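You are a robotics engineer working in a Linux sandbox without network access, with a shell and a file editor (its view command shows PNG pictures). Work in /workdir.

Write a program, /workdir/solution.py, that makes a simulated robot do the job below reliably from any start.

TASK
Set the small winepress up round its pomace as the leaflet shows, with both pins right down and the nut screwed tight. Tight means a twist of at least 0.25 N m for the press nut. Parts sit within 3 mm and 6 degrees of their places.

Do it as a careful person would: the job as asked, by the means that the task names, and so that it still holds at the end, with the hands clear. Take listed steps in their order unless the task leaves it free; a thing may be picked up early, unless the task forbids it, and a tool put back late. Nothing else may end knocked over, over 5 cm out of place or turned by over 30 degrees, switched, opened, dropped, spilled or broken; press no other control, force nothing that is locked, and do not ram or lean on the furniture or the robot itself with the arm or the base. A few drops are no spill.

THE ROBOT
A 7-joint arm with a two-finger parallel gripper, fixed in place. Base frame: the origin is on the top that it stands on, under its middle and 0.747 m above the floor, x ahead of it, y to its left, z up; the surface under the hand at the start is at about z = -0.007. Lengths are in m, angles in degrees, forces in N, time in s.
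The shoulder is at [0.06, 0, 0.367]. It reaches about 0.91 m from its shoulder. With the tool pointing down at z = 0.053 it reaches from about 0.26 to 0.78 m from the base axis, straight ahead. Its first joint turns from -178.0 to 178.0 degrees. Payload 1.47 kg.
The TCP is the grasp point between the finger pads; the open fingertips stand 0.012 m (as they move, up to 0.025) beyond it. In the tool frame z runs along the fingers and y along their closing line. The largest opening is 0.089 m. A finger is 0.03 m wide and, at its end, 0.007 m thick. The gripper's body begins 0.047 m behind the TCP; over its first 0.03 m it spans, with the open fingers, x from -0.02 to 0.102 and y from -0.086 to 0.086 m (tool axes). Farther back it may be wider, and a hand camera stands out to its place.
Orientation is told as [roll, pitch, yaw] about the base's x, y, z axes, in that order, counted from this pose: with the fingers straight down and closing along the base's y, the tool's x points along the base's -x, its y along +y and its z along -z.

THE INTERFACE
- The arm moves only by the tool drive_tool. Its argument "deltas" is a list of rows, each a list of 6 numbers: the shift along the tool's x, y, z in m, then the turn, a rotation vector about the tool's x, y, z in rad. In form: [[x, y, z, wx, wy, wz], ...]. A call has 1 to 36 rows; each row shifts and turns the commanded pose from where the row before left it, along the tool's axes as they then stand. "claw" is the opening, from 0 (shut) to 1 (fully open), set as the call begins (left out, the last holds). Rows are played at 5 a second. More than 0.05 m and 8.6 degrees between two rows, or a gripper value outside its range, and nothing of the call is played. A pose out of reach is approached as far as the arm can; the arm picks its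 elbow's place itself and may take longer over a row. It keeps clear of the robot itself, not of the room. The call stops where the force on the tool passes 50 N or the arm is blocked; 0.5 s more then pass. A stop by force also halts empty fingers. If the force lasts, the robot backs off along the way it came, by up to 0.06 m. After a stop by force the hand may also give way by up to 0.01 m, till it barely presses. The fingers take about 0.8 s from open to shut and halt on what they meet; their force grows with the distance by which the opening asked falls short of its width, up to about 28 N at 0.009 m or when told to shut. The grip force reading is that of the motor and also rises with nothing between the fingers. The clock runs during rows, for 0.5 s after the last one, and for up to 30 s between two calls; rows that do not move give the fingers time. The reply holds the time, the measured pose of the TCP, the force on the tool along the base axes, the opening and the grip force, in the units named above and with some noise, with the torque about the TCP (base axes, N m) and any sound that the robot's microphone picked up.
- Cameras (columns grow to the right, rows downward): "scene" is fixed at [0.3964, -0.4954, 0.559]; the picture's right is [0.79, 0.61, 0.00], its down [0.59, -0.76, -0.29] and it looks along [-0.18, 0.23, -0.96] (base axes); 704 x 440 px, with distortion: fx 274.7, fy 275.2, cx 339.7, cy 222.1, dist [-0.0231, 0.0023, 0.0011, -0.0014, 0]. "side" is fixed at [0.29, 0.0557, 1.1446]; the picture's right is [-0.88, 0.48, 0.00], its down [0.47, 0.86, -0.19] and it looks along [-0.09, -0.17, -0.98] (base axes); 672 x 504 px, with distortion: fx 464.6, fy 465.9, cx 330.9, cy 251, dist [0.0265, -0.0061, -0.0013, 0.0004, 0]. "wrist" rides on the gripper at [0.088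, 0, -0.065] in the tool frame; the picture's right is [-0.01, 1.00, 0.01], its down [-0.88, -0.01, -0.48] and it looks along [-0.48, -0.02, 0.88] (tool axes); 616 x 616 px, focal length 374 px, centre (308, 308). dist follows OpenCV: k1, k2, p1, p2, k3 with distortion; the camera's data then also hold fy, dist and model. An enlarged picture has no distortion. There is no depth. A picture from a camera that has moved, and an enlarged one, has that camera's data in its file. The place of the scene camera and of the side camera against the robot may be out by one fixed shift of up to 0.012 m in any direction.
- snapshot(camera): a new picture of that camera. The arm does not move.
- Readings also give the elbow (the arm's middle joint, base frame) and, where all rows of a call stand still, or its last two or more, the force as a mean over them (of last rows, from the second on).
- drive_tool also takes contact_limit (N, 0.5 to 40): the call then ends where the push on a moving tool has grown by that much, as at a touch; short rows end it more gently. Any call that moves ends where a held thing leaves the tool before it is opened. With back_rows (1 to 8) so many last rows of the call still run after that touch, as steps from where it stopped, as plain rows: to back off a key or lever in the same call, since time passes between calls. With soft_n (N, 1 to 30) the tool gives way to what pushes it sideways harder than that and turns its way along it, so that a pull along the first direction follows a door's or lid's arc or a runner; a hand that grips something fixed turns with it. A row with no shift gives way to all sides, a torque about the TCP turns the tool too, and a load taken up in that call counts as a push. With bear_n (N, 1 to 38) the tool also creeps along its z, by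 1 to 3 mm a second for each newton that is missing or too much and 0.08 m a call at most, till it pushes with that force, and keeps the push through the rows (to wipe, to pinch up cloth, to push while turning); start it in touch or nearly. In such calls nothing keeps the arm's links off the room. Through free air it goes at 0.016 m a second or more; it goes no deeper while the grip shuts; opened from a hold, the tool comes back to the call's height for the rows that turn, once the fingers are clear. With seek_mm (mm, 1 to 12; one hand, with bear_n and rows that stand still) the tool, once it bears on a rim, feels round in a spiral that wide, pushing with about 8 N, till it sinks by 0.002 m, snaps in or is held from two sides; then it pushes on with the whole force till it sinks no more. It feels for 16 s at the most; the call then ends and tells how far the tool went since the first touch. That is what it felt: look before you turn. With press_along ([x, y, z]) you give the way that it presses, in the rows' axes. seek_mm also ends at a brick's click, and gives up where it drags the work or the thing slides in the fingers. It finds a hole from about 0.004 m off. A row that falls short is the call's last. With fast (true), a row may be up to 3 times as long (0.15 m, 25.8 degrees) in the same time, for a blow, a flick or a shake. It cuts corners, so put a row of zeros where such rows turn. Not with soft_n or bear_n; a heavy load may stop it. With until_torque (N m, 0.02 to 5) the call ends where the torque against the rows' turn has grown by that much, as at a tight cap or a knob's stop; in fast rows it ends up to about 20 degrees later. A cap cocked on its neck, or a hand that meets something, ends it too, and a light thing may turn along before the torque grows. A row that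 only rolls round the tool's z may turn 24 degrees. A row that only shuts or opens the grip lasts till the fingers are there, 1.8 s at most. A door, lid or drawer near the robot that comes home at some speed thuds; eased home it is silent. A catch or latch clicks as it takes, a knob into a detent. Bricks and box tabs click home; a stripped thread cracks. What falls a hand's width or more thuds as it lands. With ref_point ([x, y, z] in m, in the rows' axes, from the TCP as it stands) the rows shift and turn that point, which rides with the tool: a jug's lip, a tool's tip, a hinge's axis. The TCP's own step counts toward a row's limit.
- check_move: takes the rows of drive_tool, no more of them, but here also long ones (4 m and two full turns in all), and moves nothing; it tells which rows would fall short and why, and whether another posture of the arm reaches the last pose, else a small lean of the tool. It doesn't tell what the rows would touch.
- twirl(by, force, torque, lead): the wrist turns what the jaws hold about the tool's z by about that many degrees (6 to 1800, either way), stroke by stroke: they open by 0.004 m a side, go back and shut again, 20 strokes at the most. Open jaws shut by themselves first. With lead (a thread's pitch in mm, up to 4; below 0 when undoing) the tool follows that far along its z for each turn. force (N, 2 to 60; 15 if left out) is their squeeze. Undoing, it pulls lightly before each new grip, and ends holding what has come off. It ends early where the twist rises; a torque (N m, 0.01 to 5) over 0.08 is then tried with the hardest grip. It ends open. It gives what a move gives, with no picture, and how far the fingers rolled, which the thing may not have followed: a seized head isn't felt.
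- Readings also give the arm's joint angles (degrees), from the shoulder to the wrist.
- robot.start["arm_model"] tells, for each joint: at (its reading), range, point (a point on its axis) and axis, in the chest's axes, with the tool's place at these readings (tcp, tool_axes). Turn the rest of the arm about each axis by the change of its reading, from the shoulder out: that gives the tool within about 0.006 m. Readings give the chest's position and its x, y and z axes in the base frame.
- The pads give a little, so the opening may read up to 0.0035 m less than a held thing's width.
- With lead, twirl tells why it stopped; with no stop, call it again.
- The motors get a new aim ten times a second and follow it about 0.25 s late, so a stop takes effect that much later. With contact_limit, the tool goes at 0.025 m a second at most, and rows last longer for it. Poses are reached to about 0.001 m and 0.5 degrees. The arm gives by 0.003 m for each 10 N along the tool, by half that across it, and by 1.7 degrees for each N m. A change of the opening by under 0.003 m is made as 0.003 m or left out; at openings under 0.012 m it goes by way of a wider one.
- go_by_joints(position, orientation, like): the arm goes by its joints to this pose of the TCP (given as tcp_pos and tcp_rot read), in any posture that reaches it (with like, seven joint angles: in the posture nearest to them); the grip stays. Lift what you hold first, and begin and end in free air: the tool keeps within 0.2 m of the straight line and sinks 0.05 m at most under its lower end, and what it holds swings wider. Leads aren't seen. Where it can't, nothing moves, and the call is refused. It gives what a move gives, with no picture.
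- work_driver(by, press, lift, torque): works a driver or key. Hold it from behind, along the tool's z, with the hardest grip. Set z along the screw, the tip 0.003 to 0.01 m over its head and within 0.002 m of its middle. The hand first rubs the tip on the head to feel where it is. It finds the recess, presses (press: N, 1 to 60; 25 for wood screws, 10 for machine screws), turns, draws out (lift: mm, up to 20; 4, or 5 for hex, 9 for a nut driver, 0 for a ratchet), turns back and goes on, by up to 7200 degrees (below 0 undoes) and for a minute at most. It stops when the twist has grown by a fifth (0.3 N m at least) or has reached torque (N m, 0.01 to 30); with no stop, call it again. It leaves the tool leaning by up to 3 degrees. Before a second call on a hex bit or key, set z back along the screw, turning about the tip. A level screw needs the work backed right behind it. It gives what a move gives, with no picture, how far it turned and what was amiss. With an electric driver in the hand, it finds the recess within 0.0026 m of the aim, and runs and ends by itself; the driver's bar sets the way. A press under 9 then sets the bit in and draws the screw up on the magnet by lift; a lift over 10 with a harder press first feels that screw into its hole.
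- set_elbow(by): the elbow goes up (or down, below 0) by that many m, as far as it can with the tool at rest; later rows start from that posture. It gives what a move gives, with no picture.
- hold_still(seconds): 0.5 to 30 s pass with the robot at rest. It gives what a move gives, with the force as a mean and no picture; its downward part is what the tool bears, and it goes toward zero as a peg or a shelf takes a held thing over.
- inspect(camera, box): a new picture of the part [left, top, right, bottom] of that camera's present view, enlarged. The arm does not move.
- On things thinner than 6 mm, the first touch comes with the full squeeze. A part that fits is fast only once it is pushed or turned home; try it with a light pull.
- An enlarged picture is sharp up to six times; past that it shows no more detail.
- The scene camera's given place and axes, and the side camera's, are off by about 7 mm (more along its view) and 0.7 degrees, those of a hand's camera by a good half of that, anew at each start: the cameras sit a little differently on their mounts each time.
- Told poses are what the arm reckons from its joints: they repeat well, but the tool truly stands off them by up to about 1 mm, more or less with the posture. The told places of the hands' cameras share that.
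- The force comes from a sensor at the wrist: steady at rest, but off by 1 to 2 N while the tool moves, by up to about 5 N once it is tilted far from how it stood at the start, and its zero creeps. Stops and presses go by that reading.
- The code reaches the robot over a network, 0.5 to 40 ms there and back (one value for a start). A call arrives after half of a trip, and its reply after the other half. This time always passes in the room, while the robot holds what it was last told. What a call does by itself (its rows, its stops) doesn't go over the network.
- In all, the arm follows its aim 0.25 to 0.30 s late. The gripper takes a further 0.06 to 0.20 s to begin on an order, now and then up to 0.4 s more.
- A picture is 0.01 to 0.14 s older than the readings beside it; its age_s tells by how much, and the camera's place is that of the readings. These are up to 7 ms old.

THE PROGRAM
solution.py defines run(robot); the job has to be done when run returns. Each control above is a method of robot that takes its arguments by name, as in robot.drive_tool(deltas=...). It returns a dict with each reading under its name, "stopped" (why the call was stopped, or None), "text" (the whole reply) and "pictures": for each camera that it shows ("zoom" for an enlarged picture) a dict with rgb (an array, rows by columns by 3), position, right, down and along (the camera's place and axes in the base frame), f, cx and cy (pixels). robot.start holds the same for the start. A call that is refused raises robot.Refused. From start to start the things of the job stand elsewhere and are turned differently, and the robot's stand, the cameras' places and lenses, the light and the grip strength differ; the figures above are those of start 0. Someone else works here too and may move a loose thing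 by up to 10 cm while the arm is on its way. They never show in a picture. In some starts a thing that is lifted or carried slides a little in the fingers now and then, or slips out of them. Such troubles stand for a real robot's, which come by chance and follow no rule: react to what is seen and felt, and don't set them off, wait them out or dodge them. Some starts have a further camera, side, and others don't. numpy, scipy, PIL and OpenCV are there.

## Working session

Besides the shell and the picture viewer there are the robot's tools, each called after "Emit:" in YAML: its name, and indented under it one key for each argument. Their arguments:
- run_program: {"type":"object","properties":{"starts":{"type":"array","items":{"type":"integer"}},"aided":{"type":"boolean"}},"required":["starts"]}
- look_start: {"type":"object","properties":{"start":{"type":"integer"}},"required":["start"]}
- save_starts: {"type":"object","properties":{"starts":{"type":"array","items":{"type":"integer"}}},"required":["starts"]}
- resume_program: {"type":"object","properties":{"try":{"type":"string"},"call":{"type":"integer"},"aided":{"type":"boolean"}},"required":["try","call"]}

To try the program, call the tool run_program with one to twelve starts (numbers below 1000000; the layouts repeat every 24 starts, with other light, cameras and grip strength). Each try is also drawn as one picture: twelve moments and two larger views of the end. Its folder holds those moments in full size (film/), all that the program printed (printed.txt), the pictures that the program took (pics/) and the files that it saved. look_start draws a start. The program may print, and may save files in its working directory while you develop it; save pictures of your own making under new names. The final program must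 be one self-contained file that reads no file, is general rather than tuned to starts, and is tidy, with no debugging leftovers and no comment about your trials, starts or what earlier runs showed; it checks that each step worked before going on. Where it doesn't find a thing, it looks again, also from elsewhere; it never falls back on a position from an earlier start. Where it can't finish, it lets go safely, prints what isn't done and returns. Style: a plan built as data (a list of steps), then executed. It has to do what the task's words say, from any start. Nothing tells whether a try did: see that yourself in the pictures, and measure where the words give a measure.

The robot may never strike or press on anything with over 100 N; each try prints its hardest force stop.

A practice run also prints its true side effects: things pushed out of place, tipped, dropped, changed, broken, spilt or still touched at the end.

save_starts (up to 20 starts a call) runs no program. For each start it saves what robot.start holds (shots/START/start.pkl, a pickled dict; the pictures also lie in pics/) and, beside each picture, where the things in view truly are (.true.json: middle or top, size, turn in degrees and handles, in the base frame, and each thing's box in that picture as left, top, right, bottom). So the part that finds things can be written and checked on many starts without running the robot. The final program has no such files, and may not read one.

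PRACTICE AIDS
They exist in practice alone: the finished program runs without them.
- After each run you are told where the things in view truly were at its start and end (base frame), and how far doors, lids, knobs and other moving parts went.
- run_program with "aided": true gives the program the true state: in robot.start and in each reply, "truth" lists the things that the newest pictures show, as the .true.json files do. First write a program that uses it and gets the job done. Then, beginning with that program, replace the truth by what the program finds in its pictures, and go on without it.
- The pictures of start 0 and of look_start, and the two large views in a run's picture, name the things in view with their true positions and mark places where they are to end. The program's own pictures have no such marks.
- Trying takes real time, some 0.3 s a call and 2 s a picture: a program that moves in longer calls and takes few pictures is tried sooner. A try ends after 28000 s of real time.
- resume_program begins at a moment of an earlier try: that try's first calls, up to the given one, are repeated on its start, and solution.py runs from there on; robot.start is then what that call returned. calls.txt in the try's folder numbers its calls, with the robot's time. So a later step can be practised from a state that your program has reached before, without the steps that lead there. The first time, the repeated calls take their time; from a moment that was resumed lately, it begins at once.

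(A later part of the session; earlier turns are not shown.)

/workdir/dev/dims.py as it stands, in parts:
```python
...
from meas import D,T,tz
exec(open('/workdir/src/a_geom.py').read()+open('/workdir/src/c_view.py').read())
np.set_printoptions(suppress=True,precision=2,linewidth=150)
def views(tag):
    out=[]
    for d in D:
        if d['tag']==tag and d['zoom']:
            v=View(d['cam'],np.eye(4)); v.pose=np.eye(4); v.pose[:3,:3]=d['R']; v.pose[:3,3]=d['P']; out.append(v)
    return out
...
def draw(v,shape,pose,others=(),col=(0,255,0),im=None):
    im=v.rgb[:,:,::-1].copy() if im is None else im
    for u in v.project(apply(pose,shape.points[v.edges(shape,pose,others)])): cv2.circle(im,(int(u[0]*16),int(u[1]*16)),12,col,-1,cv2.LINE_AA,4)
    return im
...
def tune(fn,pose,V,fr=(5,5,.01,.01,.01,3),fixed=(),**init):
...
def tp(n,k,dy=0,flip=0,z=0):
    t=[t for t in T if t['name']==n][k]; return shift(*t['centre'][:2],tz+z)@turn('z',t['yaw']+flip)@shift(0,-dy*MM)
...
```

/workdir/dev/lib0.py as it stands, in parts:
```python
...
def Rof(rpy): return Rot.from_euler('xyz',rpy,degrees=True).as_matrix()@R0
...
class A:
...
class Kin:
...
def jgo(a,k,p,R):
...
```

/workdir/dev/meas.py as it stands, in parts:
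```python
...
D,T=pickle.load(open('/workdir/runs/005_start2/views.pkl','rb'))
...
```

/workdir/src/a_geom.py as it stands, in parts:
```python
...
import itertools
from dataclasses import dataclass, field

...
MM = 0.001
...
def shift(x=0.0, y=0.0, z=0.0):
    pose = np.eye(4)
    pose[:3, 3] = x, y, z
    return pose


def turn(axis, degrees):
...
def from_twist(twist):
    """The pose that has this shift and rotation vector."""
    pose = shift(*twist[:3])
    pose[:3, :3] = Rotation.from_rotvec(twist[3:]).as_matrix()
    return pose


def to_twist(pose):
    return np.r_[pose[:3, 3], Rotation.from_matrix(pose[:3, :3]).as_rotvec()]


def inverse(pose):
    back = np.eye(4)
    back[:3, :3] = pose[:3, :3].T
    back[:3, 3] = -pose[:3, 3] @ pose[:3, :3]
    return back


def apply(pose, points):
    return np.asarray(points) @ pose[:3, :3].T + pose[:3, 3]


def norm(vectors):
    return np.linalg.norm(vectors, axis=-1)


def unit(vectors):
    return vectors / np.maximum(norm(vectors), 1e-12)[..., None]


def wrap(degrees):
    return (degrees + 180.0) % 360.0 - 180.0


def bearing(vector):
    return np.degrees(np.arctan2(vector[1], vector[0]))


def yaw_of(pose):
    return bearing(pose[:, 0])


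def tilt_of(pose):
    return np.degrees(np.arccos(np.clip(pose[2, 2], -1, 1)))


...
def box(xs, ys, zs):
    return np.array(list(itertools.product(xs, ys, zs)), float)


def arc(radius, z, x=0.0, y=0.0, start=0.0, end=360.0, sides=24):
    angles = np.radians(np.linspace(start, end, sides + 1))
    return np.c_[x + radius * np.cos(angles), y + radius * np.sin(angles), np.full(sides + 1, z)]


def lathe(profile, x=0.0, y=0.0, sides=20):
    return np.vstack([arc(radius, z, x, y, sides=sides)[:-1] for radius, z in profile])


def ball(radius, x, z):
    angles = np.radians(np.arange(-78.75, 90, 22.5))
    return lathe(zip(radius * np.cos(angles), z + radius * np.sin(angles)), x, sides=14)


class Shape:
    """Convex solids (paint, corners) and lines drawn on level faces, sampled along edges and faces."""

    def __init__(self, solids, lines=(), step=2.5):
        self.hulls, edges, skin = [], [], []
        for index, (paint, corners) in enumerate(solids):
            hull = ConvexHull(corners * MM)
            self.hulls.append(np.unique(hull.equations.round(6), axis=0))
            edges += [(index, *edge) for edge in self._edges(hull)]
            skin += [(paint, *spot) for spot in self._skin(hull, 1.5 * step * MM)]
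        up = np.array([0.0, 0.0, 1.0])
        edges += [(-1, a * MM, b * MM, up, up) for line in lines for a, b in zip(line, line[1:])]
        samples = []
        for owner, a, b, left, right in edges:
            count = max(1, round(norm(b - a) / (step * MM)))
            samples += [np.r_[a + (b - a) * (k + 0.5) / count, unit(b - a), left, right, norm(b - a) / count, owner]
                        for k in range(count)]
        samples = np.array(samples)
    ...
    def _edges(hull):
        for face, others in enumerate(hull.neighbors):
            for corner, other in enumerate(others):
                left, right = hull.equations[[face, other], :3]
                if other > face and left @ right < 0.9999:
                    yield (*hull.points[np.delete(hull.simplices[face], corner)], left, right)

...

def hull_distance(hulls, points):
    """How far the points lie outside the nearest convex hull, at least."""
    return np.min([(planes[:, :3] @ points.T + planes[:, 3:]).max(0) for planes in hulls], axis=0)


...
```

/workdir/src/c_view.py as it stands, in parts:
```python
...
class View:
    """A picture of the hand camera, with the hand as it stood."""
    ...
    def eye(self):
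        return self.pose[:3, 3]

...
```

View /workdir/dev/a.png

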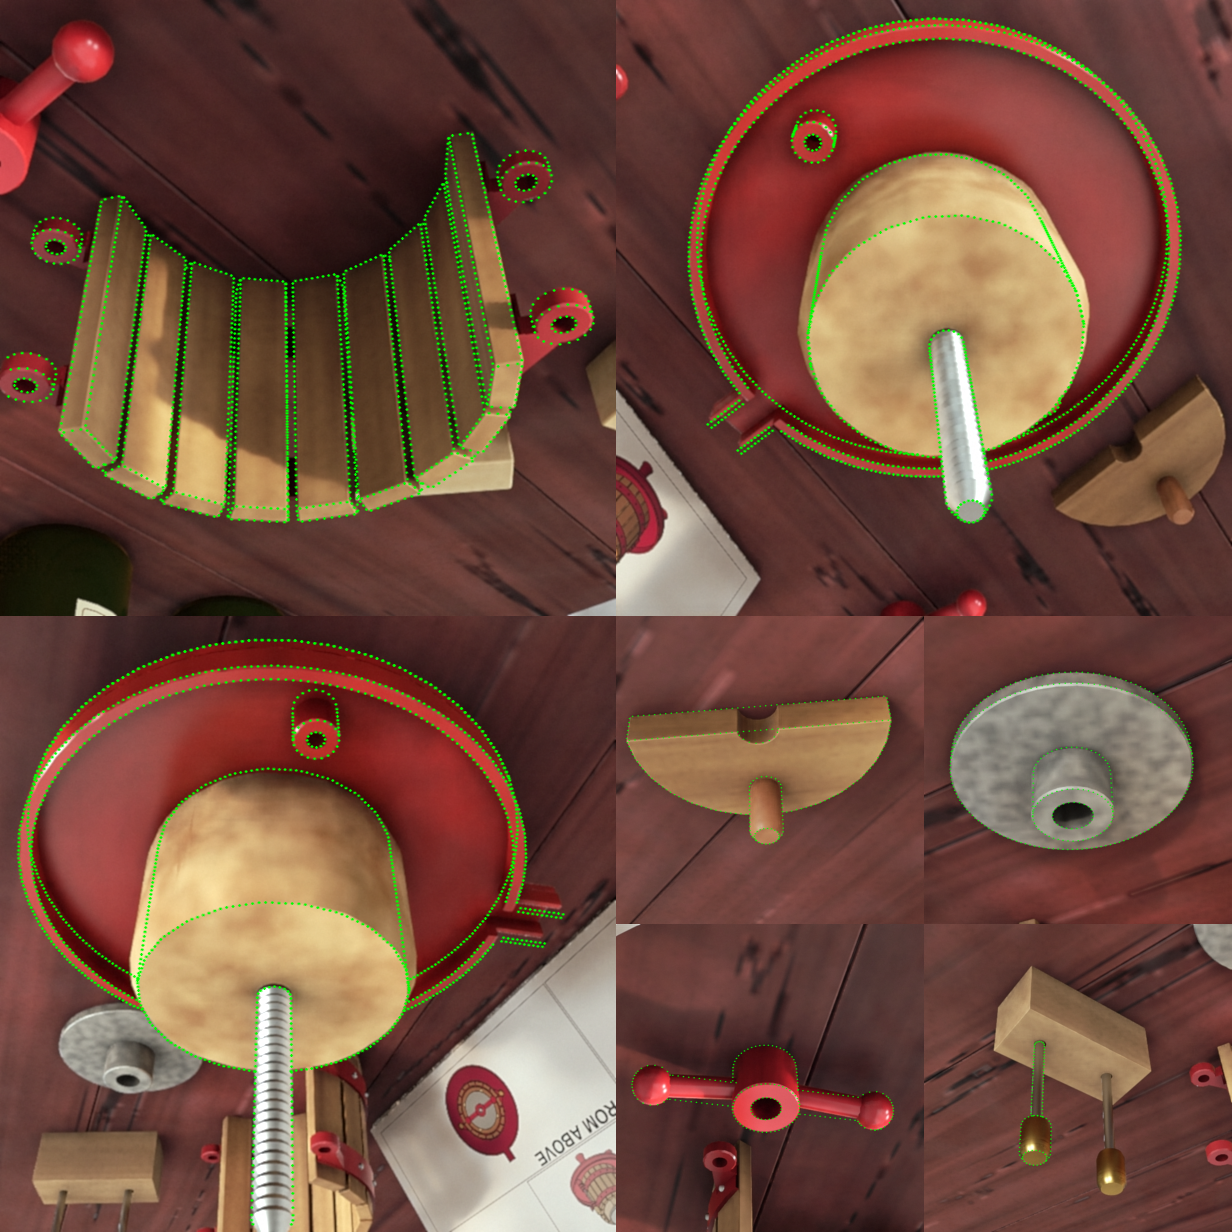

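```bash
cd /workdir; cat > dev/dims2.py <<'E'
from dims import *
def base(R=113,Ri=107.8,zr=58.8,zf=44,zb=39.8,p0=56,p1=57.3,p2=57,z2=105,pt=54.8,ptz=119.7,sr=7,sz=212.5,tr=4.1,tz=218,sx=85,kr=8.8,kh=3.5,kz=61,w=12,wi=9,ye=138,zs=52):
    S=[('red',lathe([(R,zb),(R-3,zf)],sides=48)),('wood',lathe([(p0,zf),(p1,65),(p2,z2),(pt,ptz)],sides=24)),('steel',lathe([(sr,ptz),(sr,sz),(tr,tz)]))]
    S+=[('red',lathe([(kr,zf),(kr,kz)],x)) for x in (sx,-sx)]
    S+=[('red',box([s*wi,s*w],[111,ye],[zb,zs])) for s in (1,-1)]
    return S,[arc(r,zr,start=95,end=445,sides=48) for r in (R,Ri)]+[arc(kh,kz,x,sides=12) for x in (sx,-sx)]
def nut(r=15,H=29,hr=7,br=5.5,bz=21,bx=54,R=9.5):
    return [('red',lathe([(r,0),(r,H)],sides=24)),('red',apply(turn('y',90),lathe([(br,-bx),(br,bx)],-bz,sides=14)))]+[('red',ball(R,x,bz)) for x in (bx,-bx)],[arc(hr,H)]
b=tune(base,tp('press base',0,12.5),views('base'))
f=tune(nut,tp('press nut',0),views('press nut')[:3])
cv2.imwrite('dev/a.png',np.hstack([b[6][:450],b[1][:450],f[1][80:530,100:520]]))
E
PYTHONPATH=dev python3 dev/dims2.py
```

```text
Traceback (most recent call last):
  File "/workdir/dev/dims2.py", line 1, in <module>
    from dims import *
  File "/workdir/dev/dims.py", line 2, in <module>
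    from meas import D,T,tz
  File "/workdir/dev/meas.py", line 1, in <module>
    import pickle,cv2,numpy as np,sys
ModuleNotFoundError: No module named 'cv2'
```

View /workdir/dev/a.png

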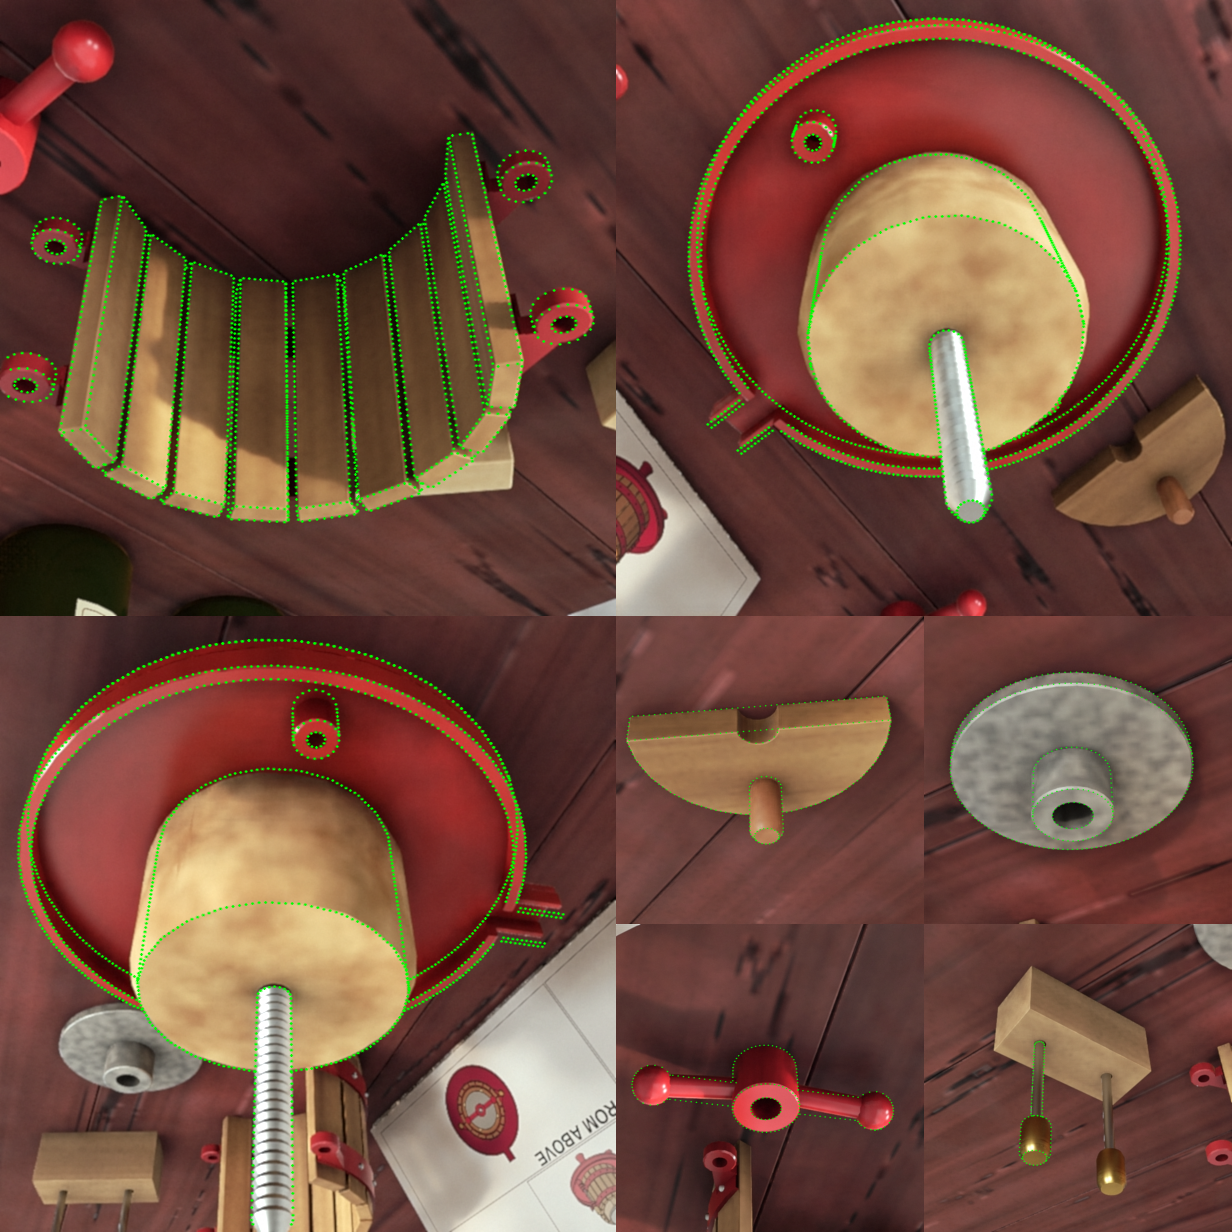

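```bash
cd /workdir; python3 dev/dims2.py
```

```text
base {'R': 113.0, 'Ri': 107.8, 'zr': 58.7, 'zf': 51.1, 'zb': 39.7, 'p0': 59.0, 'p1': 59.7, 'p2': 56.4, 'z2': 100.8, 'pt': 54.8, 'ptz': 119.3, 'sr': 6.9, 'sz': 212.5, 'tr': 4.1, 'tz': 218.1, 'sx': 85.0, 'kr': 9.0, 'kh': 3.5, 'kz': 60.8, 'w': 12.0, 'wi': 9.1, 'ye': 137.6, 'zs': 52.8} [ 329.44 -199.92   -5.1 ] -78.5 0.78
nut {'r': 16.1, 'H': 27.8, 'hr': 7.3, 'br': 5.7, 'bz': 20.9, 'bx': 53.9, 'R': 9.6} [472.27  39.29  -5.09] 8.3 0.86
```

```bash
cd /workdir
cat > dev/t4.py <<'E'
def run(robot):
    a=A(robot); k=Kin(robot.start)
    R=Rof([0,0,150]); P=np.array([0.2,-0.35,0.33])
    jgo(a,k,P,R)
    def m(tag,rows,**kw):
        t=time.time(); r=robot.drive_tool(deltas=rows,**kw); a.last=r
        print(tag,np.round(R.T@(r['tcp_pos']-P)*1000,1),r['tcp_rot'],r['contact_force'],r['opening'],r['t'],r['stopped'],round(time.time()-t,2)); return r
    Z=[0.]*6
    for i in range(3): m('zero',[Z])
    for i in range(5): m('x.3',[[.0003,0,0,0,0,0]])
    for i in range(5): m('x-.3',[[-.0003,0,0,0,0,0]])
    for i in range(4): m('y.3',[[0,.0003,0,0,0,0],Z,Z])
    for i in range(4): m('y-.3',[[0,-.0003,0,0,0,0],Z,Z])
    for i in range(3):
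        m('big',[[.02,0.02,0.02,0,0,0]]*4); m('back',[[-.02,-0.02,-0.02,0,0,0]]*4)
    m('zero',[Z]*3,claw=0)
    m('down',[[0,0,.04,0,0,0]]*7)
    r=m('touch',[[0,0,.004,0,0,0]]*12,contact_limit=5); print(r['text'])
    m('zero',[Z]*3); m('up2',[[0,0,-.002,0,0,0],Z,Z]); m('up10',[[0,0,-.01,0,0,0],Z,Z])
    r=m('touch',[[0,0,.001,0,0,0]]*20,contact_limit=4)
    m('zero',[Z]*3); m('up2',[[0,0,-.002,0,0,0],Z,Z])
    r=m('bear',[Z]*10,bear_n=4); print(r['text'])
    m('zero',[Z]*3); m('up',[[0,0,-.04,0,0,0]]*3)
E
cat dev/lib0.py dev/t4.py > solution.py
```

```text
(no output)
```

Emit:
run_program:
  starts: [2]
  aided: true

```text
start 2: the program ran to its end; ended at 53 s after 40 calls; force stops 0; side effects: none; picture: runs/009_start2/film.png
truly, at the start (base frame, m): press base middle [0.342, -0.197, 0.104], turned -78.0 degrees; cage half middle [0.414, 0.146, 0.05], turned 158.0 degrees; cage half middle [0.444, -0.43, 0.05], turned 86.0 degrees; locking pin middle [0.308, -0.58, 0.059], turned -67.0 degrees; locking pin middle [0.354, -0.56, 0.059], turned -51.0 degrees; half-moon board middle [0.277, -0.002, 0.017], turned -161.0 degrees; press block middle [0.316, 0.286, 0.012], turned -61.0 degrees; half-moon board middle [0.101, -0.456, 0.017], turned 44.0 degrees; press block middle [0.438, 0.289, 0.012], turned -118.0 degrees; pressure plate middle [0.317, -0.427, 0.009], turned -109.0 degrees; press nut middle [0.472, 0.04, 0.01], turned 8.0 degrees; leaflet middle [0.621, -0.255, 0.127], turned -92.0 degrees
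truly, at the end (base frame, m): press base middle [0.342, -0.197, 0.104], turned -78.0 degrees; cage half middle [0.414, 0.146, 0.05], turned 158.0 degrees; cage half middle [0.444, -0.43, 0.05], turned 86.0 degrees; locking pin middle [0.308, -0.58, 0.059], turned -67.0 degrees; locking pin middle [0.354, -0.56, 0.059], turned -51.0 degrees; half-moon board middle [0.277, -0.002, 0.017], turned -161.0 degrees; press block middle [0.316, 0.286, 0.012], turned -61.0 degrees; half-moon board middle [0.101, -0.456, 0.017], turned 44.0 degrees; press block middle [0.438, 0.289, 0.012], turned -118.0 degrees; pressure plate middle [0.317, -0.427, 0.009], turned -109.0 degrees; press nut middle [0.472, 0.04, 0.01], turned 8.0 degrees; pin block middle [0.332, -0.57, 0.015], turned 23.0 degrees; leaflet middle [0.621, -0.255, 0.127], turned -92.0 degrees
, -0.2, 149.9] [-0.2, 0.2, -0.2] 0.0887 30.6 None 0.88
back [ 0.1 -0.5  0.3] [0.0, -0.1, 149.9] [0.0, 0.1, -0.2] 0.0887 32.1 None 0.9
zero [ 0.1 -0.5  0.5] [-0.1, -0.2, 149.9] [0.0, 0.0, -0.1] 0.0 34.2 None 1.3
down [-1.000e-01 -2.000e-01  2.799e+02] [0.0, -0.3, 149.9] [-0.5, 0.0, -0.1] 0.0 36.2 None 1.74
touch [2.000e-01 1.000e-01 3.106e+02] [0.0, -0.2, 149.9] [0.0, 0.3, 0.7] 0.0 38.6 stopped in row 10: the force on the tool changed by as much as was asked; the commanded pose now lies on the row's line, as far along as the tool got 1.68
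t: 38.6
tcp_pos: [0.2001, -0.3502, 0.0194]
tcp_rot: [0.0, -0.2, 149.9]
contact_force: [0.0, 0.3, 0.7]
ft_torque: [0.02, 0.0, 0.0]
opening: 0.0
finger_force: 20.3
joint angles: [-65.4, 28.9, -1.6, 144.8, 5.4, 6.5, -42.1]
elbow: [0.1369, -0.1711, 0.598]
joints allow a turn about the tool's z of: [270.0, -190.0]
chest position: [-0.0, 0.0001, 0.367]
chest axes: [[1.0, 0.0, 0.0], [0.0, 1.0, 0.0], [0.0, 0.0, 1.0]]
stopped in row 10: the force on the tool changed by as much as was asked; the commanded pose now lies on the row's line, as far along as the tool got
zero [3.000e-01 2.000e-01 3.106e+02] [0.0, -0.2, 149.9] [0.1, 0.1, 0.2] 0.0 39.8 None 0.85
up2 [ 1.000e-01 -0.000e+00  3.085e+02] [0.0, -0.2, 149.9] [0.0, 0.1, -0.2] 0.0 41.0 None 1.21
up10 [-1.000e-01 -5.000e-01  2.988e+02] [0.0, -0.2, 149.9] [0.0, 0.1, -0.1] 0.0 42.1 None 0.83
touch [ 5.000e-01 -3.000e-01  3.107e+02] [0.0, -0.2, 149.9] [0.0, 0.1, 0.4] 0.0 45.4 stopped in row 14: the force on the tool changed by as much as was asked; the commanded pose now lies on the row's line, as far along as the tool got 2.18
zero [ 6.000e-01 -2.000e-01  3.107e+02] [0.0, -0.2, 149.9] [0.0, 0.2, 0.2] 0.0 46.6 None 1.11
up2 [ 3.000e-01 -3.000e-01  3.085e+02] [0.0, -0.2, 149.9] [0.1, 0.2, 0.1] 0.0 47.8 None 0.79
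bear [  0.4  -0.  310.7] [0.0, -0.2, 149.9] [-0.3, 1.3, 3.4] 0.0 50.3 None 1.82
t: 50.3
tcp_pos: [0.2004, -0.3502, 0.0193]
tcp_rot: [0.0, -0.2, 149.9]
contact_force: [-0.3, 1.3, 3.4]
mean force: [-0.35, 1.26, 3.55]
ft_torque: [-0.02, -0.02, 0.0]
opening: 0.0
finger_force: 19.8
joint angles: [-65.5, 28.9, -1.5, 144.8, 5.4, 6.4, -42.1]
elbow: [0.137, -0.171, 0.5981]
joints allow a turn about the tool's z of: [270.0, -190.0]
chest position: [-0.0, 0.0001, 0.367]
chest axes: [[1.0, 0.0, 0.0], [0.0, 1.0, 0.0], [0.0, 0.0, 1.0]]
zero [  0.4  -0.  310.7] [0.0, -0.2, 149.9] [-0.3, 1.3, 3.5] 0.0 51.5 None 0.83
up [  0.    0.  191.8] [0.1, -0.1, 149.9] [0.3, -0.3, 0.3] 0.0 52.6 None 1.21
```

```bash
cd /workdir; head -32 $(ls -d runs/* | tail -1)/printed.txt | cut -c1-200
```

```text
jgo [ 0.2  -0.35  0.33] [-68. -18.  -0. 135.  -0.  63. -38.] 0.0 [-68.4, -17.6, 0.2, 134.4, 0.0, 63.4, -38.2] [-0.1 -0.2  0.2] 4.1 None
zero [-0.1 -0.   0.1] [0.0, -0.2, 149.9] [-0.1, 0.0, 0.1] 0.0887 4.9 None 0.49
zero [-0.1 -0.   0.1] [-0.1, -0.2, 149.9] [0.0, 0.1, 0.1] 0.0887 5.6 None 0.49
zero [-0.1 -0.   0.1] [-0.1, -0.2, 149.9] [0.0, 0.0, 0.0] 0.0887 6.4 None 0.91
x.3 [-0.1 -0.   0.1] [-0.1, -0.2, 149.9] [-0.1, 0.1, 0.1] 0.0887 7.2 None 0.47
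x.3 [0.9 0.  0.4] [0.0, -0.2, 149.9] [0.0, 0.0, 0.1] 0.0887 7.9 None 0.49
x.3 [0.9 0.1 0.4] [-0.1, -0.2, 149.9] [-0.1, 0.0, 0.1] 0.0887 8.7 None 0.48
x.3 [0.9 0.1 0.4] [-0.1, -0.2, 149.9] [0.1, 0.0, 0.1] 0.0887 9.4 None 0.47
x.3 [0.9 0.1 0.4] [-0.1, -0.2, 149.9] [-0.1, 0.0, 0.1] 0.0887 10.2 None 0.49
x-.3 [0.9 0.1 0.4] [-0.1, -0.2, 149.9] [0.1, -0.1, 0.2] 0.0887 11.0 None 0.49
x-.3 [0.9 0.1 0.4] [-0.1, -0.2, 149.9] [0.0, 0.0, 0.2] 0.0887 11.7 None 0.84
x-.3 [0.9 0.1 0.4] [-0.1, -0.2, 149.9] [0.0, -0.1, 0.2] 0.0887 12.5 None 0.51
x-.3 [0.9 0.1 0.4] [-0.1, -0.2, 149.9] [-0.1, -0.1, 0.2] 0.0887 13.2 None 0.53
x-.3 [-0.2 -0.1  0.2] [-0.1, -0.2, 149.9] [0.0, -0.2, 0.2] 0.0887 14.0 None 0.51
y.3 [-0.1 -0.2  0.1] [-0.1, -0.2, 149.9] [0.0, 0.0, 0.2] 0.0887 15.2 None 0.75
y.3 [-0.1 -0.2  0.1] [-0.1, -0.2, 149.9] [0.0, 0.0, 0.1] 0.0887 16.3 None 0.73
y.3 [-0.1  1.2  0.4] [-0.1, -0.2, 149.9] [0.0, 0.2, 0.2] 0.0887 17.5 None 1.05
y.3 [-0.2  1.1  0.4] [-0.1, -0.2, 149.9] [0.0, 0.0, 0.2] 0.0887 18.7 None 0.73
y-.3 [-0.2  1.1  0.4] [-0.1, -0.2, 149.9] [0.1, 0.0, 0.2] 0.0887 19.8 None 0.71
y-.3 [-0.1  1.2  0.4] [-0.1, -0.2, 149.9] [0.1, 0.0, 0.2] 0.0887 21.0 None 0.7
y-.3 [-0.4  0.1  0.2] [-0.1, -0.2, 149.9] [0.0, 0.0, 0.2] 0.0887 22.1 None 0.72
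y-.3 [-0.4  0.1  0.2] [-0.1, -0.2, 149.9] [-0.1, 0.0, 0.1] 0.0887 23.3 None 1.02
big [80.3 80.2 80.5] [-0.1, -0.2, 149.9] [0.0, 0.2, 0.0] 0.0887 24.8 None 0.93
back [-0.2 -0.7  0.4] [0.1, 0.0, 149.9] [-0.2, -0.3, 0.1] 0.0887 26.2 None 0.9
big [80.2 80.3 80.3] [-0.1, -0.3, 149.9] [0.2, 0.2, -0.1] 0.0887 27.6 None 0.84
back [-0.3 -0.4  0.3] [0.0, -0.1, 149.9] [0.0, 0.1, 0.1] 0.0887 29.1 None 1.25
big [80.3 80.2 80.2] [-0.1, -0.2, 149.9] [-0.2, 0.2, -0.2] 0.0887 30.6 None 0.88
back [ 0.1 -0.5  0.3] [0.0, -0.1, 149.9] [0.0, 0.1, -0.2] 0.0887 32.1 None 0.9
zero [ 0.1 -0.5  0.5] [-0.1, -0.2, 149.9] [0.0, 0.0, -0.1] 0.0 34.2 None 1.3
down [-1.000e-01 -2.000e-01  2.799e+02] [0.0, -0.3, 149.9] [-0.5, 0.0, -0.1] 0.0 36.2 None 1.74
touch [2.000e-01 1.000e-01 3.106e+02] [0.0, -0.2, 149.9] [0.0, 0.3, 0.7] 0.0 38.6 stopped in row 10: the force on the tool changed by as much as was asked; the commanded pose now lies on the row's lin
t: 38.6
```

```bash
cd /workdir
python3 - <<'E'
import re
s=open('src/a_geom.py').read()
s=s.replace('''    """Convex solids (paint, corners) and lines drawn on level faces, sampled along edges and faces."""

    def __init__(self, solids, lines=(), step=2.5):
        self.hulls, edges, skin = [], [], []
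        for index, (paint, corners) in enumerate(solids):
            hull = ConvexHull(corners * MM)
            self.hulls.append(np.unique(hull.equations.round(6), axis=0))
            edges += [(index, *edge) for edge in self._edges(hull)]
''','''    """Convex solids (paint, corners), sampled along their edges and faces.

    lines are further edges that lie in level faces; fillers are solids without edges to go by.
    """

    def __init__(self, solids, lines=(), fillers=(), step=2.5):
        self.hulls, edges, skin = [], [], []
        for index, (paint, corners) in enumerate([*solids, *fillers]):
            hull = ConvexHull(corners * MM)
            self.hulls.append(planes_of(hull))
            edges += [(index, *edge) for edge in self._edges(hull) if index < len(solids)]
''')
s=s.replace('''def hull_distance(''','''def planes_of(hull):
    return np.unique(hull.equations.round(6), axis=0)


def hull_distance(''')
open('src/a_geom.py','w').write(s)
E
cat > src/b_models.py <<'E'

# ---------------------------------------------------------------- the hand

DOWN = turn("y", 180)
WIDEST = 89.0
FINGER_HULLS = 10


def fingertip(opening):
    """How far the fingertips stand beyond the TCP (mm) at this opening (mm): they swing on 55 mm links."""
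    return np.sqrt(55.0 ** 2 - (opening / 2 - 9.0) ** 2) - 30.0


@lru_cache(maxsize=None)
def hand_solids(opening):
    """Corners of the fingers, the palm, the wrist and the camera in the tool's axes (mm)."""
    half, tip = opening / 2, fingertip(opening)
    swing = np.degrees(np.arcsin(35.5 / 55) - np.arcsin((half - 9) / 55))
    joint = box([-15, 15], [half + 6, half + 18], [tip - 52, tip - 41])
    knuckle = [[x, y, z] for x in (-7, 7) for y, z in ((0, -6), (50, 13), (53, 22), (42, 45), (31, 38))]
    finger = [box([-16, 16], [half, half + 7], [tip - 40, tip]),
              box([-9, 9], [half + 7, half + 14], [tip - 42, tip - 8.5]),
              np.vstack([joint, joint + [0, 15, -15]]),
              np.vstack([joint, box([-15, 15], [14, 26], [-76])]),
              apply(turn("x", swing), knuckle) + [0, 35, -91]]
    palm = np.vstack([box([-23, 23], [-52, 52], [-47]), box([-38, 38], [-50, 50], [-130, -150])])
    camera = box([70, 116], [-20, 20], [-104, -63])
    bracket = np.vstack([box([30], [-8, 8], [-135, -115]), box([85], [-12, 12], [-100, -80])])
    return (finger + [corners * [1, -1, 1] for corners in finger]
            + [palm, camera, bracket, box([-59, -30], [-18, 18], [-123, -81]), box([-42, 42], [-42, 42], [-250, -150])])


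@lru_cache(maxsize=None)
def hand_hulls(opening):
    return [planes_of(ConvexHull(corners * MM)) for corners in hand_solids(opening)]


# ---------------------------------------------------------------- the parts

TRAY_FLOOR, POMACE_TOP, SPINDLE_TOP, SOCKET_X = 44.0, 119.5, 218.0, 85.0
HALF_HEIGHT, TOP_LUG = 110.0, 99.5
PIN_SHAFT, PIN_LENGTH = 96.0, 119.0
BOARD_HEIGHT, BLOCK_HEIGHT, BLOCK_X, PLATE_HEIGHT = 15.5, 34.0, 28.0, 28.0


def base_shape():
    sockets = (SOCKET_X, -SOCKET_X)
    solids = [("steel", lathe([(7, POMACE_TOP), (7, 212.5), (4.1, SPINDLE_TOP)]))]
    solids += [("red", lathe([(8.9, TRAY_FLOOR - 1), (8.9, 60.8)], x)) for x in sockets]
    solids += [("red", box([9 * side, 12 * side], [111, 137.6], [40, 52.8])) for side in (1, -1)]
    lines = [arc(radius, 58.7, start=95, end=445, sides=72) for radius in (113, 107.8)]
    lines += [arc(54.8, POMACE_TOP, sides=36)] + [arc(3.5, 60.8, x, sides=12) for x in sockets]
    fillers = [("red", lathe([(113, 40), (113, TRAY_FLOOR)], sides=36)),
               ("wood", lathe([(57, TRAY_FLOOR), (57, 105), (54.6, POMACE_TOP)], sides=24))]
    fillers += [("red", np.vstack([arc(radius, z, start=a, end=a + 15, sides=1) for radius in (108.8, 113)
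                                   for z in (TRAY_FLOOR, 58.6)])) for a in np.arange(97.5, 440, 15)]
    return Shape(solids, lines, fillers, step=3.0)


def half_shape():
    stave = np.vstack([box([62], [-9.4, 9.4], [0, HALF_HEIGHT]), box([70.2], [-10.5, 10.5], [0, HALF_HEIGHT])])
    lugs = [(SOCKET_X, 24.8), (SOCKET_X, 90.0), (-SOCKET_X, 34.4), (-SOCKET_X, TOP_LUG)]
    solids = [("wood", apply(turn("z", angle), stave)) for angle in range(10, 180, 20)]
    solids += [("red", lathe([(8.7, z - 6.5), (8.7, z)], x)) for x, z in lugs]
    return Shape(solids, [arc(3.7, z, x, sides=12) for x, z in lugs], step=3.0)


def board_shape():
    outline = [np.vstack([arc(57.9, z, start=1, end=179, sides=18)]) for z in (0, BOARD_HEIGHT)]
    knob = lathe([(7.5, BOARD_HEIGHT), (7.5, 42.1), (5.6, 45)], y=38)
    return Shape([("wood", np.vstack(outline)), ("knob", knob)], [arc(9, BOARD_HEIGHT, start=10, end=170, sides=8)])


def nut_shape():
    bar = apply(turn("y", 90), lathe([(5.7, -54), (5.7, 54)], -21, sides=14))
    solids = [lathe([(16, 0), (16, 28)], sides=24), bar, ball(9.6, 54, 21), ball(9.6, -54, 21)]
    return Shape([("red", corners) for corners in solids], [arc(7.3, 28)])


def pin_shape():
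    return Shape([("steel", lathe([(1.5, 0), (3, 4), (3, PIN_SHAFT)], sides=14)),
                  ("brass", lathe([(5.5, PIN_SHAFT), (8, 98.1), (8, 116.2), (6.2, PIN_LENGTH)]))])


def plate_shape():
    return Shape([("grey", lathe([(48, 0), (48, 6)], sides=48)),
                  ("grey", lathe([(15.5, 6), (15.5, PLATE_HEIGHT)], sides=24))], [arc(7.9, PLATE_HEIGHT)])


def wooden_box(x, y, z):
    return Shape([("wood", box([-x / 2, x / 2], [-y / 2, y / 2], [0, z]))])

E
sed -i 's/^from dataclasses import dataclass, field/from dataclasses import dataclass, field\nfrom functools import lru_cache/' src/a_geom.py
cat > src/e_arm.py <<'E'

# ---------------------------------------------------------------- the arm

class Kinematics:
    """The arm's chain of joints, from the model that the robot gives."""

    def __init__(self, start):
        model, chest = start["arm_model"], np.array(start["chest position"])
        self.zero = np.radians(model["at"])
        self.limits = np.radians(np.array(model["range"]) + [6, -6]).T
        self.pivots, self.axes = np.array(model["point"]) + chest, unit(np.array(model["axis"]))
        self.tool = shift(*(model["tcp"] + chest))
        self.tool[:3, :3] = np.transpose(model["tool_axes"])
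        self.shoulder = self.pivots[0]

    def forward(self, joints):
        """Tool poses, joint places and joint axes for rows of joint angles."""
        chain = np.tile(np.eye(4), (len(joints), 1, 1))
        pivots, axes = [], []
        for angles, pivot, axis in zip((joints - self.zero).T, self.pivots, self.axes):
            pivots.append(chain[:, :3, :3] @ pivot + chain[:, :3, 3])
            axes.append(chain[:, :3, :3] @ axis)
            link = np.tile(np.eye(4), (len(joints), 1, 1))
            link[:, :3, :3] = Rotation.from_rotvec(np.outer(angles, axis)).as_matrix()
            link[:, :3, 3] = pivot - link[:, :3, :3] @ pivot
            chain = chain @ link
        return chain @ self.tool, np.stack(pivots, 1), np.stack(axes, 1)

    def solve(self, poses):
        """Elbow-up joint angles for these tool poses, whether they reach them, and the joints' places."""
        poses = np.array(poses)
        polar = np.radians([self.to_polar(pose)[[0, 5]] for pose in poses])
        joints = np.c_[polar[:, 0], np.tile([0.2, 0, 1.8, 0, 1.0], (len(poses), 1)), -polar[:, 1]]
        for count in range(28):
            tools, pivots, axes = self.forward(joints)
            turns = Rotation.from_matrix(poses[:, :3, :3] @ tools[:, :3, :3].transpose(0, 2, 1)).as_rotvec()
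            miss = np.c_[poses[:, :3, 3] - tools[:, :3, 3], 0.3 * turns][..., None]
            effect = np.concatenate([np.cross(axes, tools[:, None, :3, 3] - pivots), 0.3 * axes], 2)
            ease = (joints * [0, 0, -0.3, 0, -0.1, 0, 0] * (count < 18))[..., None]
            cause = effect.transpose(0, 2, 1)
            step = (ease + effect @ np.linalg.solve(cause @ effect + 2e-4 * np.eye(6), miss - cause @ ease))[..., 0]
            joints = np.clip(joints + step / np.maximum(1, np.abs(step).max(1, keepdims=True) / 0.4), *self.limits)
        stretch = norm(pivots[:, 5] - self.shoulder) / (norm(pivots[:, 3] - self.shoulder) + norm(pivots[:, 5] - pivots[:, 3]))
        return np.degrees(joints), (norm(miss[..., 0]) < MM) & (stretch < 0.988), pivots

    def to_polar(self, pose):
        """A tool pose as bearing, distance and height about the first joint, then lean (2) and spin."""
        out = pose[:3, 3] - self.shoulder
        upright = turn("z", -bearing(out)) @ pose @ DOWN
        lean = unit(np.cross([0, 0, 1], upright[:3, 2])) * np.radians(tilt_of(upright))
        spin = wrap(yaw_of(from_twist(np.r_[0, 0, 0, -lean]) @ upright) - 180)
        return np.array([bearing(out), norm(out[:2]), pose[2, 3], *np.degrees(lean[:2]), spin])

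    def from_polar(self, polar):
        angle, distance, height, side, forth, spin = polar
        return (shift(*self.shoulder[:2]) @ turn("z", angle) @ from_twist([distance, 0, height, *np.radians([side, forth, 0])])
                @ turn("z", spin + 180) @ DOWN)

    def sweep(self, stations):
        """Tool poses, a row apart, that lead round the robot through these polar stations."""
        poses = []
        for a, b in zip(stations, stations[1:]):
            change = b - a
            length = norm([np.radians(change[0]) * max(a[1], b[1]), change[1], change[2]])
            angle = abs(change[0] + change[5]) + norm(change[3:5]) + abs(change[0]) * np.radians(max(norm(a[3:5]), norm(b[3:5])))
            count = int(np.ceil(max(length / 0.045, angle / 8.0) - 1e-6))
            poses += [self.from_polar(a + change * (k + 1) / count) for k in range(count)]
        return poses


def between(a, b, step=0.045, angle=8.4):
    """Poses on the straight way from a to b."""
    twist = to_twist(inverse(a) @ b)
    count = max(1, int(np.ceil(max(norm(twist[:3]) / step, np.degrees(norm(twist[3:])) / angle))))
    return [a @ from_twist(twist * (k + 1) / count) for k in range(count)]


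class Arm:
    """Moves the tool and keeps track of its commanded pose."""

    def __init__(self, robot):
        self.robot = robot
        self.kinematics = Kinematics(robot.start)
        self.reading = robot.start
        self.aim = self.tool
        self.mount = np.eye(4)

    @property
    def tool(self):
        pose = shift(*self.reading["tcp_pos"])
        pose[:3, :3] = Rotation.from_euler("xyz", self.reading["tcp_rot"], degrees=True).as_matrix()
        return pose @ DOWN

    @property
    def opening(self):
        return self.reading["opening"] / MM

    def look(self):
        picture = self.robot.snapshot(camera="wrist")["pictures"]["wrist"]
        return View(picture, self.mount, self.tool, round(self.opening))

    def follow(self, poses, opening=None, rest=0, **options):
        """Drives through the poses; True if nothing stopped the tool."""
        if opening is not None:
            options["claw"] = float(np.clip(opening / WIDEST, 0, 1))
        poses = list(poses) + [poses[-1]] * rest
        for first in range(0, len(poses), 36):
            batch = poses[first:first + 36]
            rows = [to_twist(inverse(a) @ b).round(7).tolist() for a, b in zip([self.aim] + batch, batch)]
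            self.reading = self.robot.drive_tool(deltas=rows, **options)
            lag = to_twist(inverse(batch[-1]) @ self.tool)
            gave_way = self.reading["stopped"] or {"soft_n", "bear_n"} & set(options)
            self.aim = self.tool if gave_way else batch[-1] @ from_twist(lag * (0.4 if len(rows) > 8 else 0.0))
            if self.reading["stopped"]:
                return False
        return True

    def line(self, goal, step=0.045, **options):
        return self.follow(between(self.aim, goal, step), **options)

    def rise(self, height, step=0.02, **options):
        return self.line(shift(z=height) @ self.aim, step, **options)

    def set_fingers(self, opening):
        self.follow([self.aim], opening)

    def can_follow(self, poses):
        """Asks the robot whether it reaches these poses in turn."""
        poses = [poses[round(k)] for k in np.linspace(0, len(poses) - 1, min(len(poses), 36))]
        rows = [to_twist(inverse(a) @ b).tolist() for a, b in zip([self.aim] + poses, poses)]
        return "fall short" not in self.robot.check_move(deltas=rows)["text"]

    def take_posture(self, pose):
        """Goes to a pose in free air, with the elbow up."""
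        joints = self.kinematics.solve([pose])[0][0]
        angles = Rotation.from_matrix((pose @ DOWN)[:3, :3]).as_euler("xyz", degrees=True)
        self.reading = self.robot.go_by_joints(position=pose[:3, 3].tolist(), orientation=angles.tolist(),
                                               like=joints.tolist())
        self.aim = self.tool

E
cat > dev/t5.py <<'E'
import pickle
def run(robot):
    arm=Arm(robot); K=arm.kinematics; out=[]; TT={}
    def snap(tag):
        r=robot.snapshot(camera='wrist'); out.append((tag,r['pictures']['wrist'],arm.tool,round(arm.opening)))
        for t in r['truth']: TT[t['name'],tuple(np.round(t['centre'],2))]=t
        print(tag,arm.reading['t'],arm.reading['joint angles'],arm.reading['stopped'])
    for t in robot.start['truth']: TT[t['name'],tuple(np.round(t['centre'],2))]=t
    out.append(('start',robot.start['pictures']['wrist'],arm.tool,89))
    arm.rise(0.48-arm.aim[2,3],0.045)
    S=[np.array([a,0.46,0.50,0,-27,0]) for a in (-88,-53,-18,17,52,87)]
    p=K.to_polar(arm.aim)
    if p[0]>0: S=S[::-1]
    arm.take_posture(K.from_polar([p[0],0.42,0.5,0,-27,0]))
    for s in S:
        arm.follow(K.sweep([K.to_polar(arm.aim),s]),rest=1); snap('survey')
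    t=[t for t in TT.values() if t['name']=='press base'][0]
    B=shift(*t['centre'][:2],0.32)@turn('z',t['yaw'])@shift(0,-.0125)
    b=K.to_polar(B@DOWN)
    for lean,spin in [(-28,0),(0,-135),(0,-45),(0,45),(0,135)]:
        s=np.array([*b[:3],0,lean,spin])
        arm.follow(K.sweep([K.to_polar(arm.aim),s]),rest=1); snap('base')
    pickle.dump((out,list(TT.values())),open('survey.pkl','wb'))
E
cat src/a_geom.py src/b_models.py src/c_view.py src/e_arm.py dev/t5.py > solution.py
```

```text
(no output)
```

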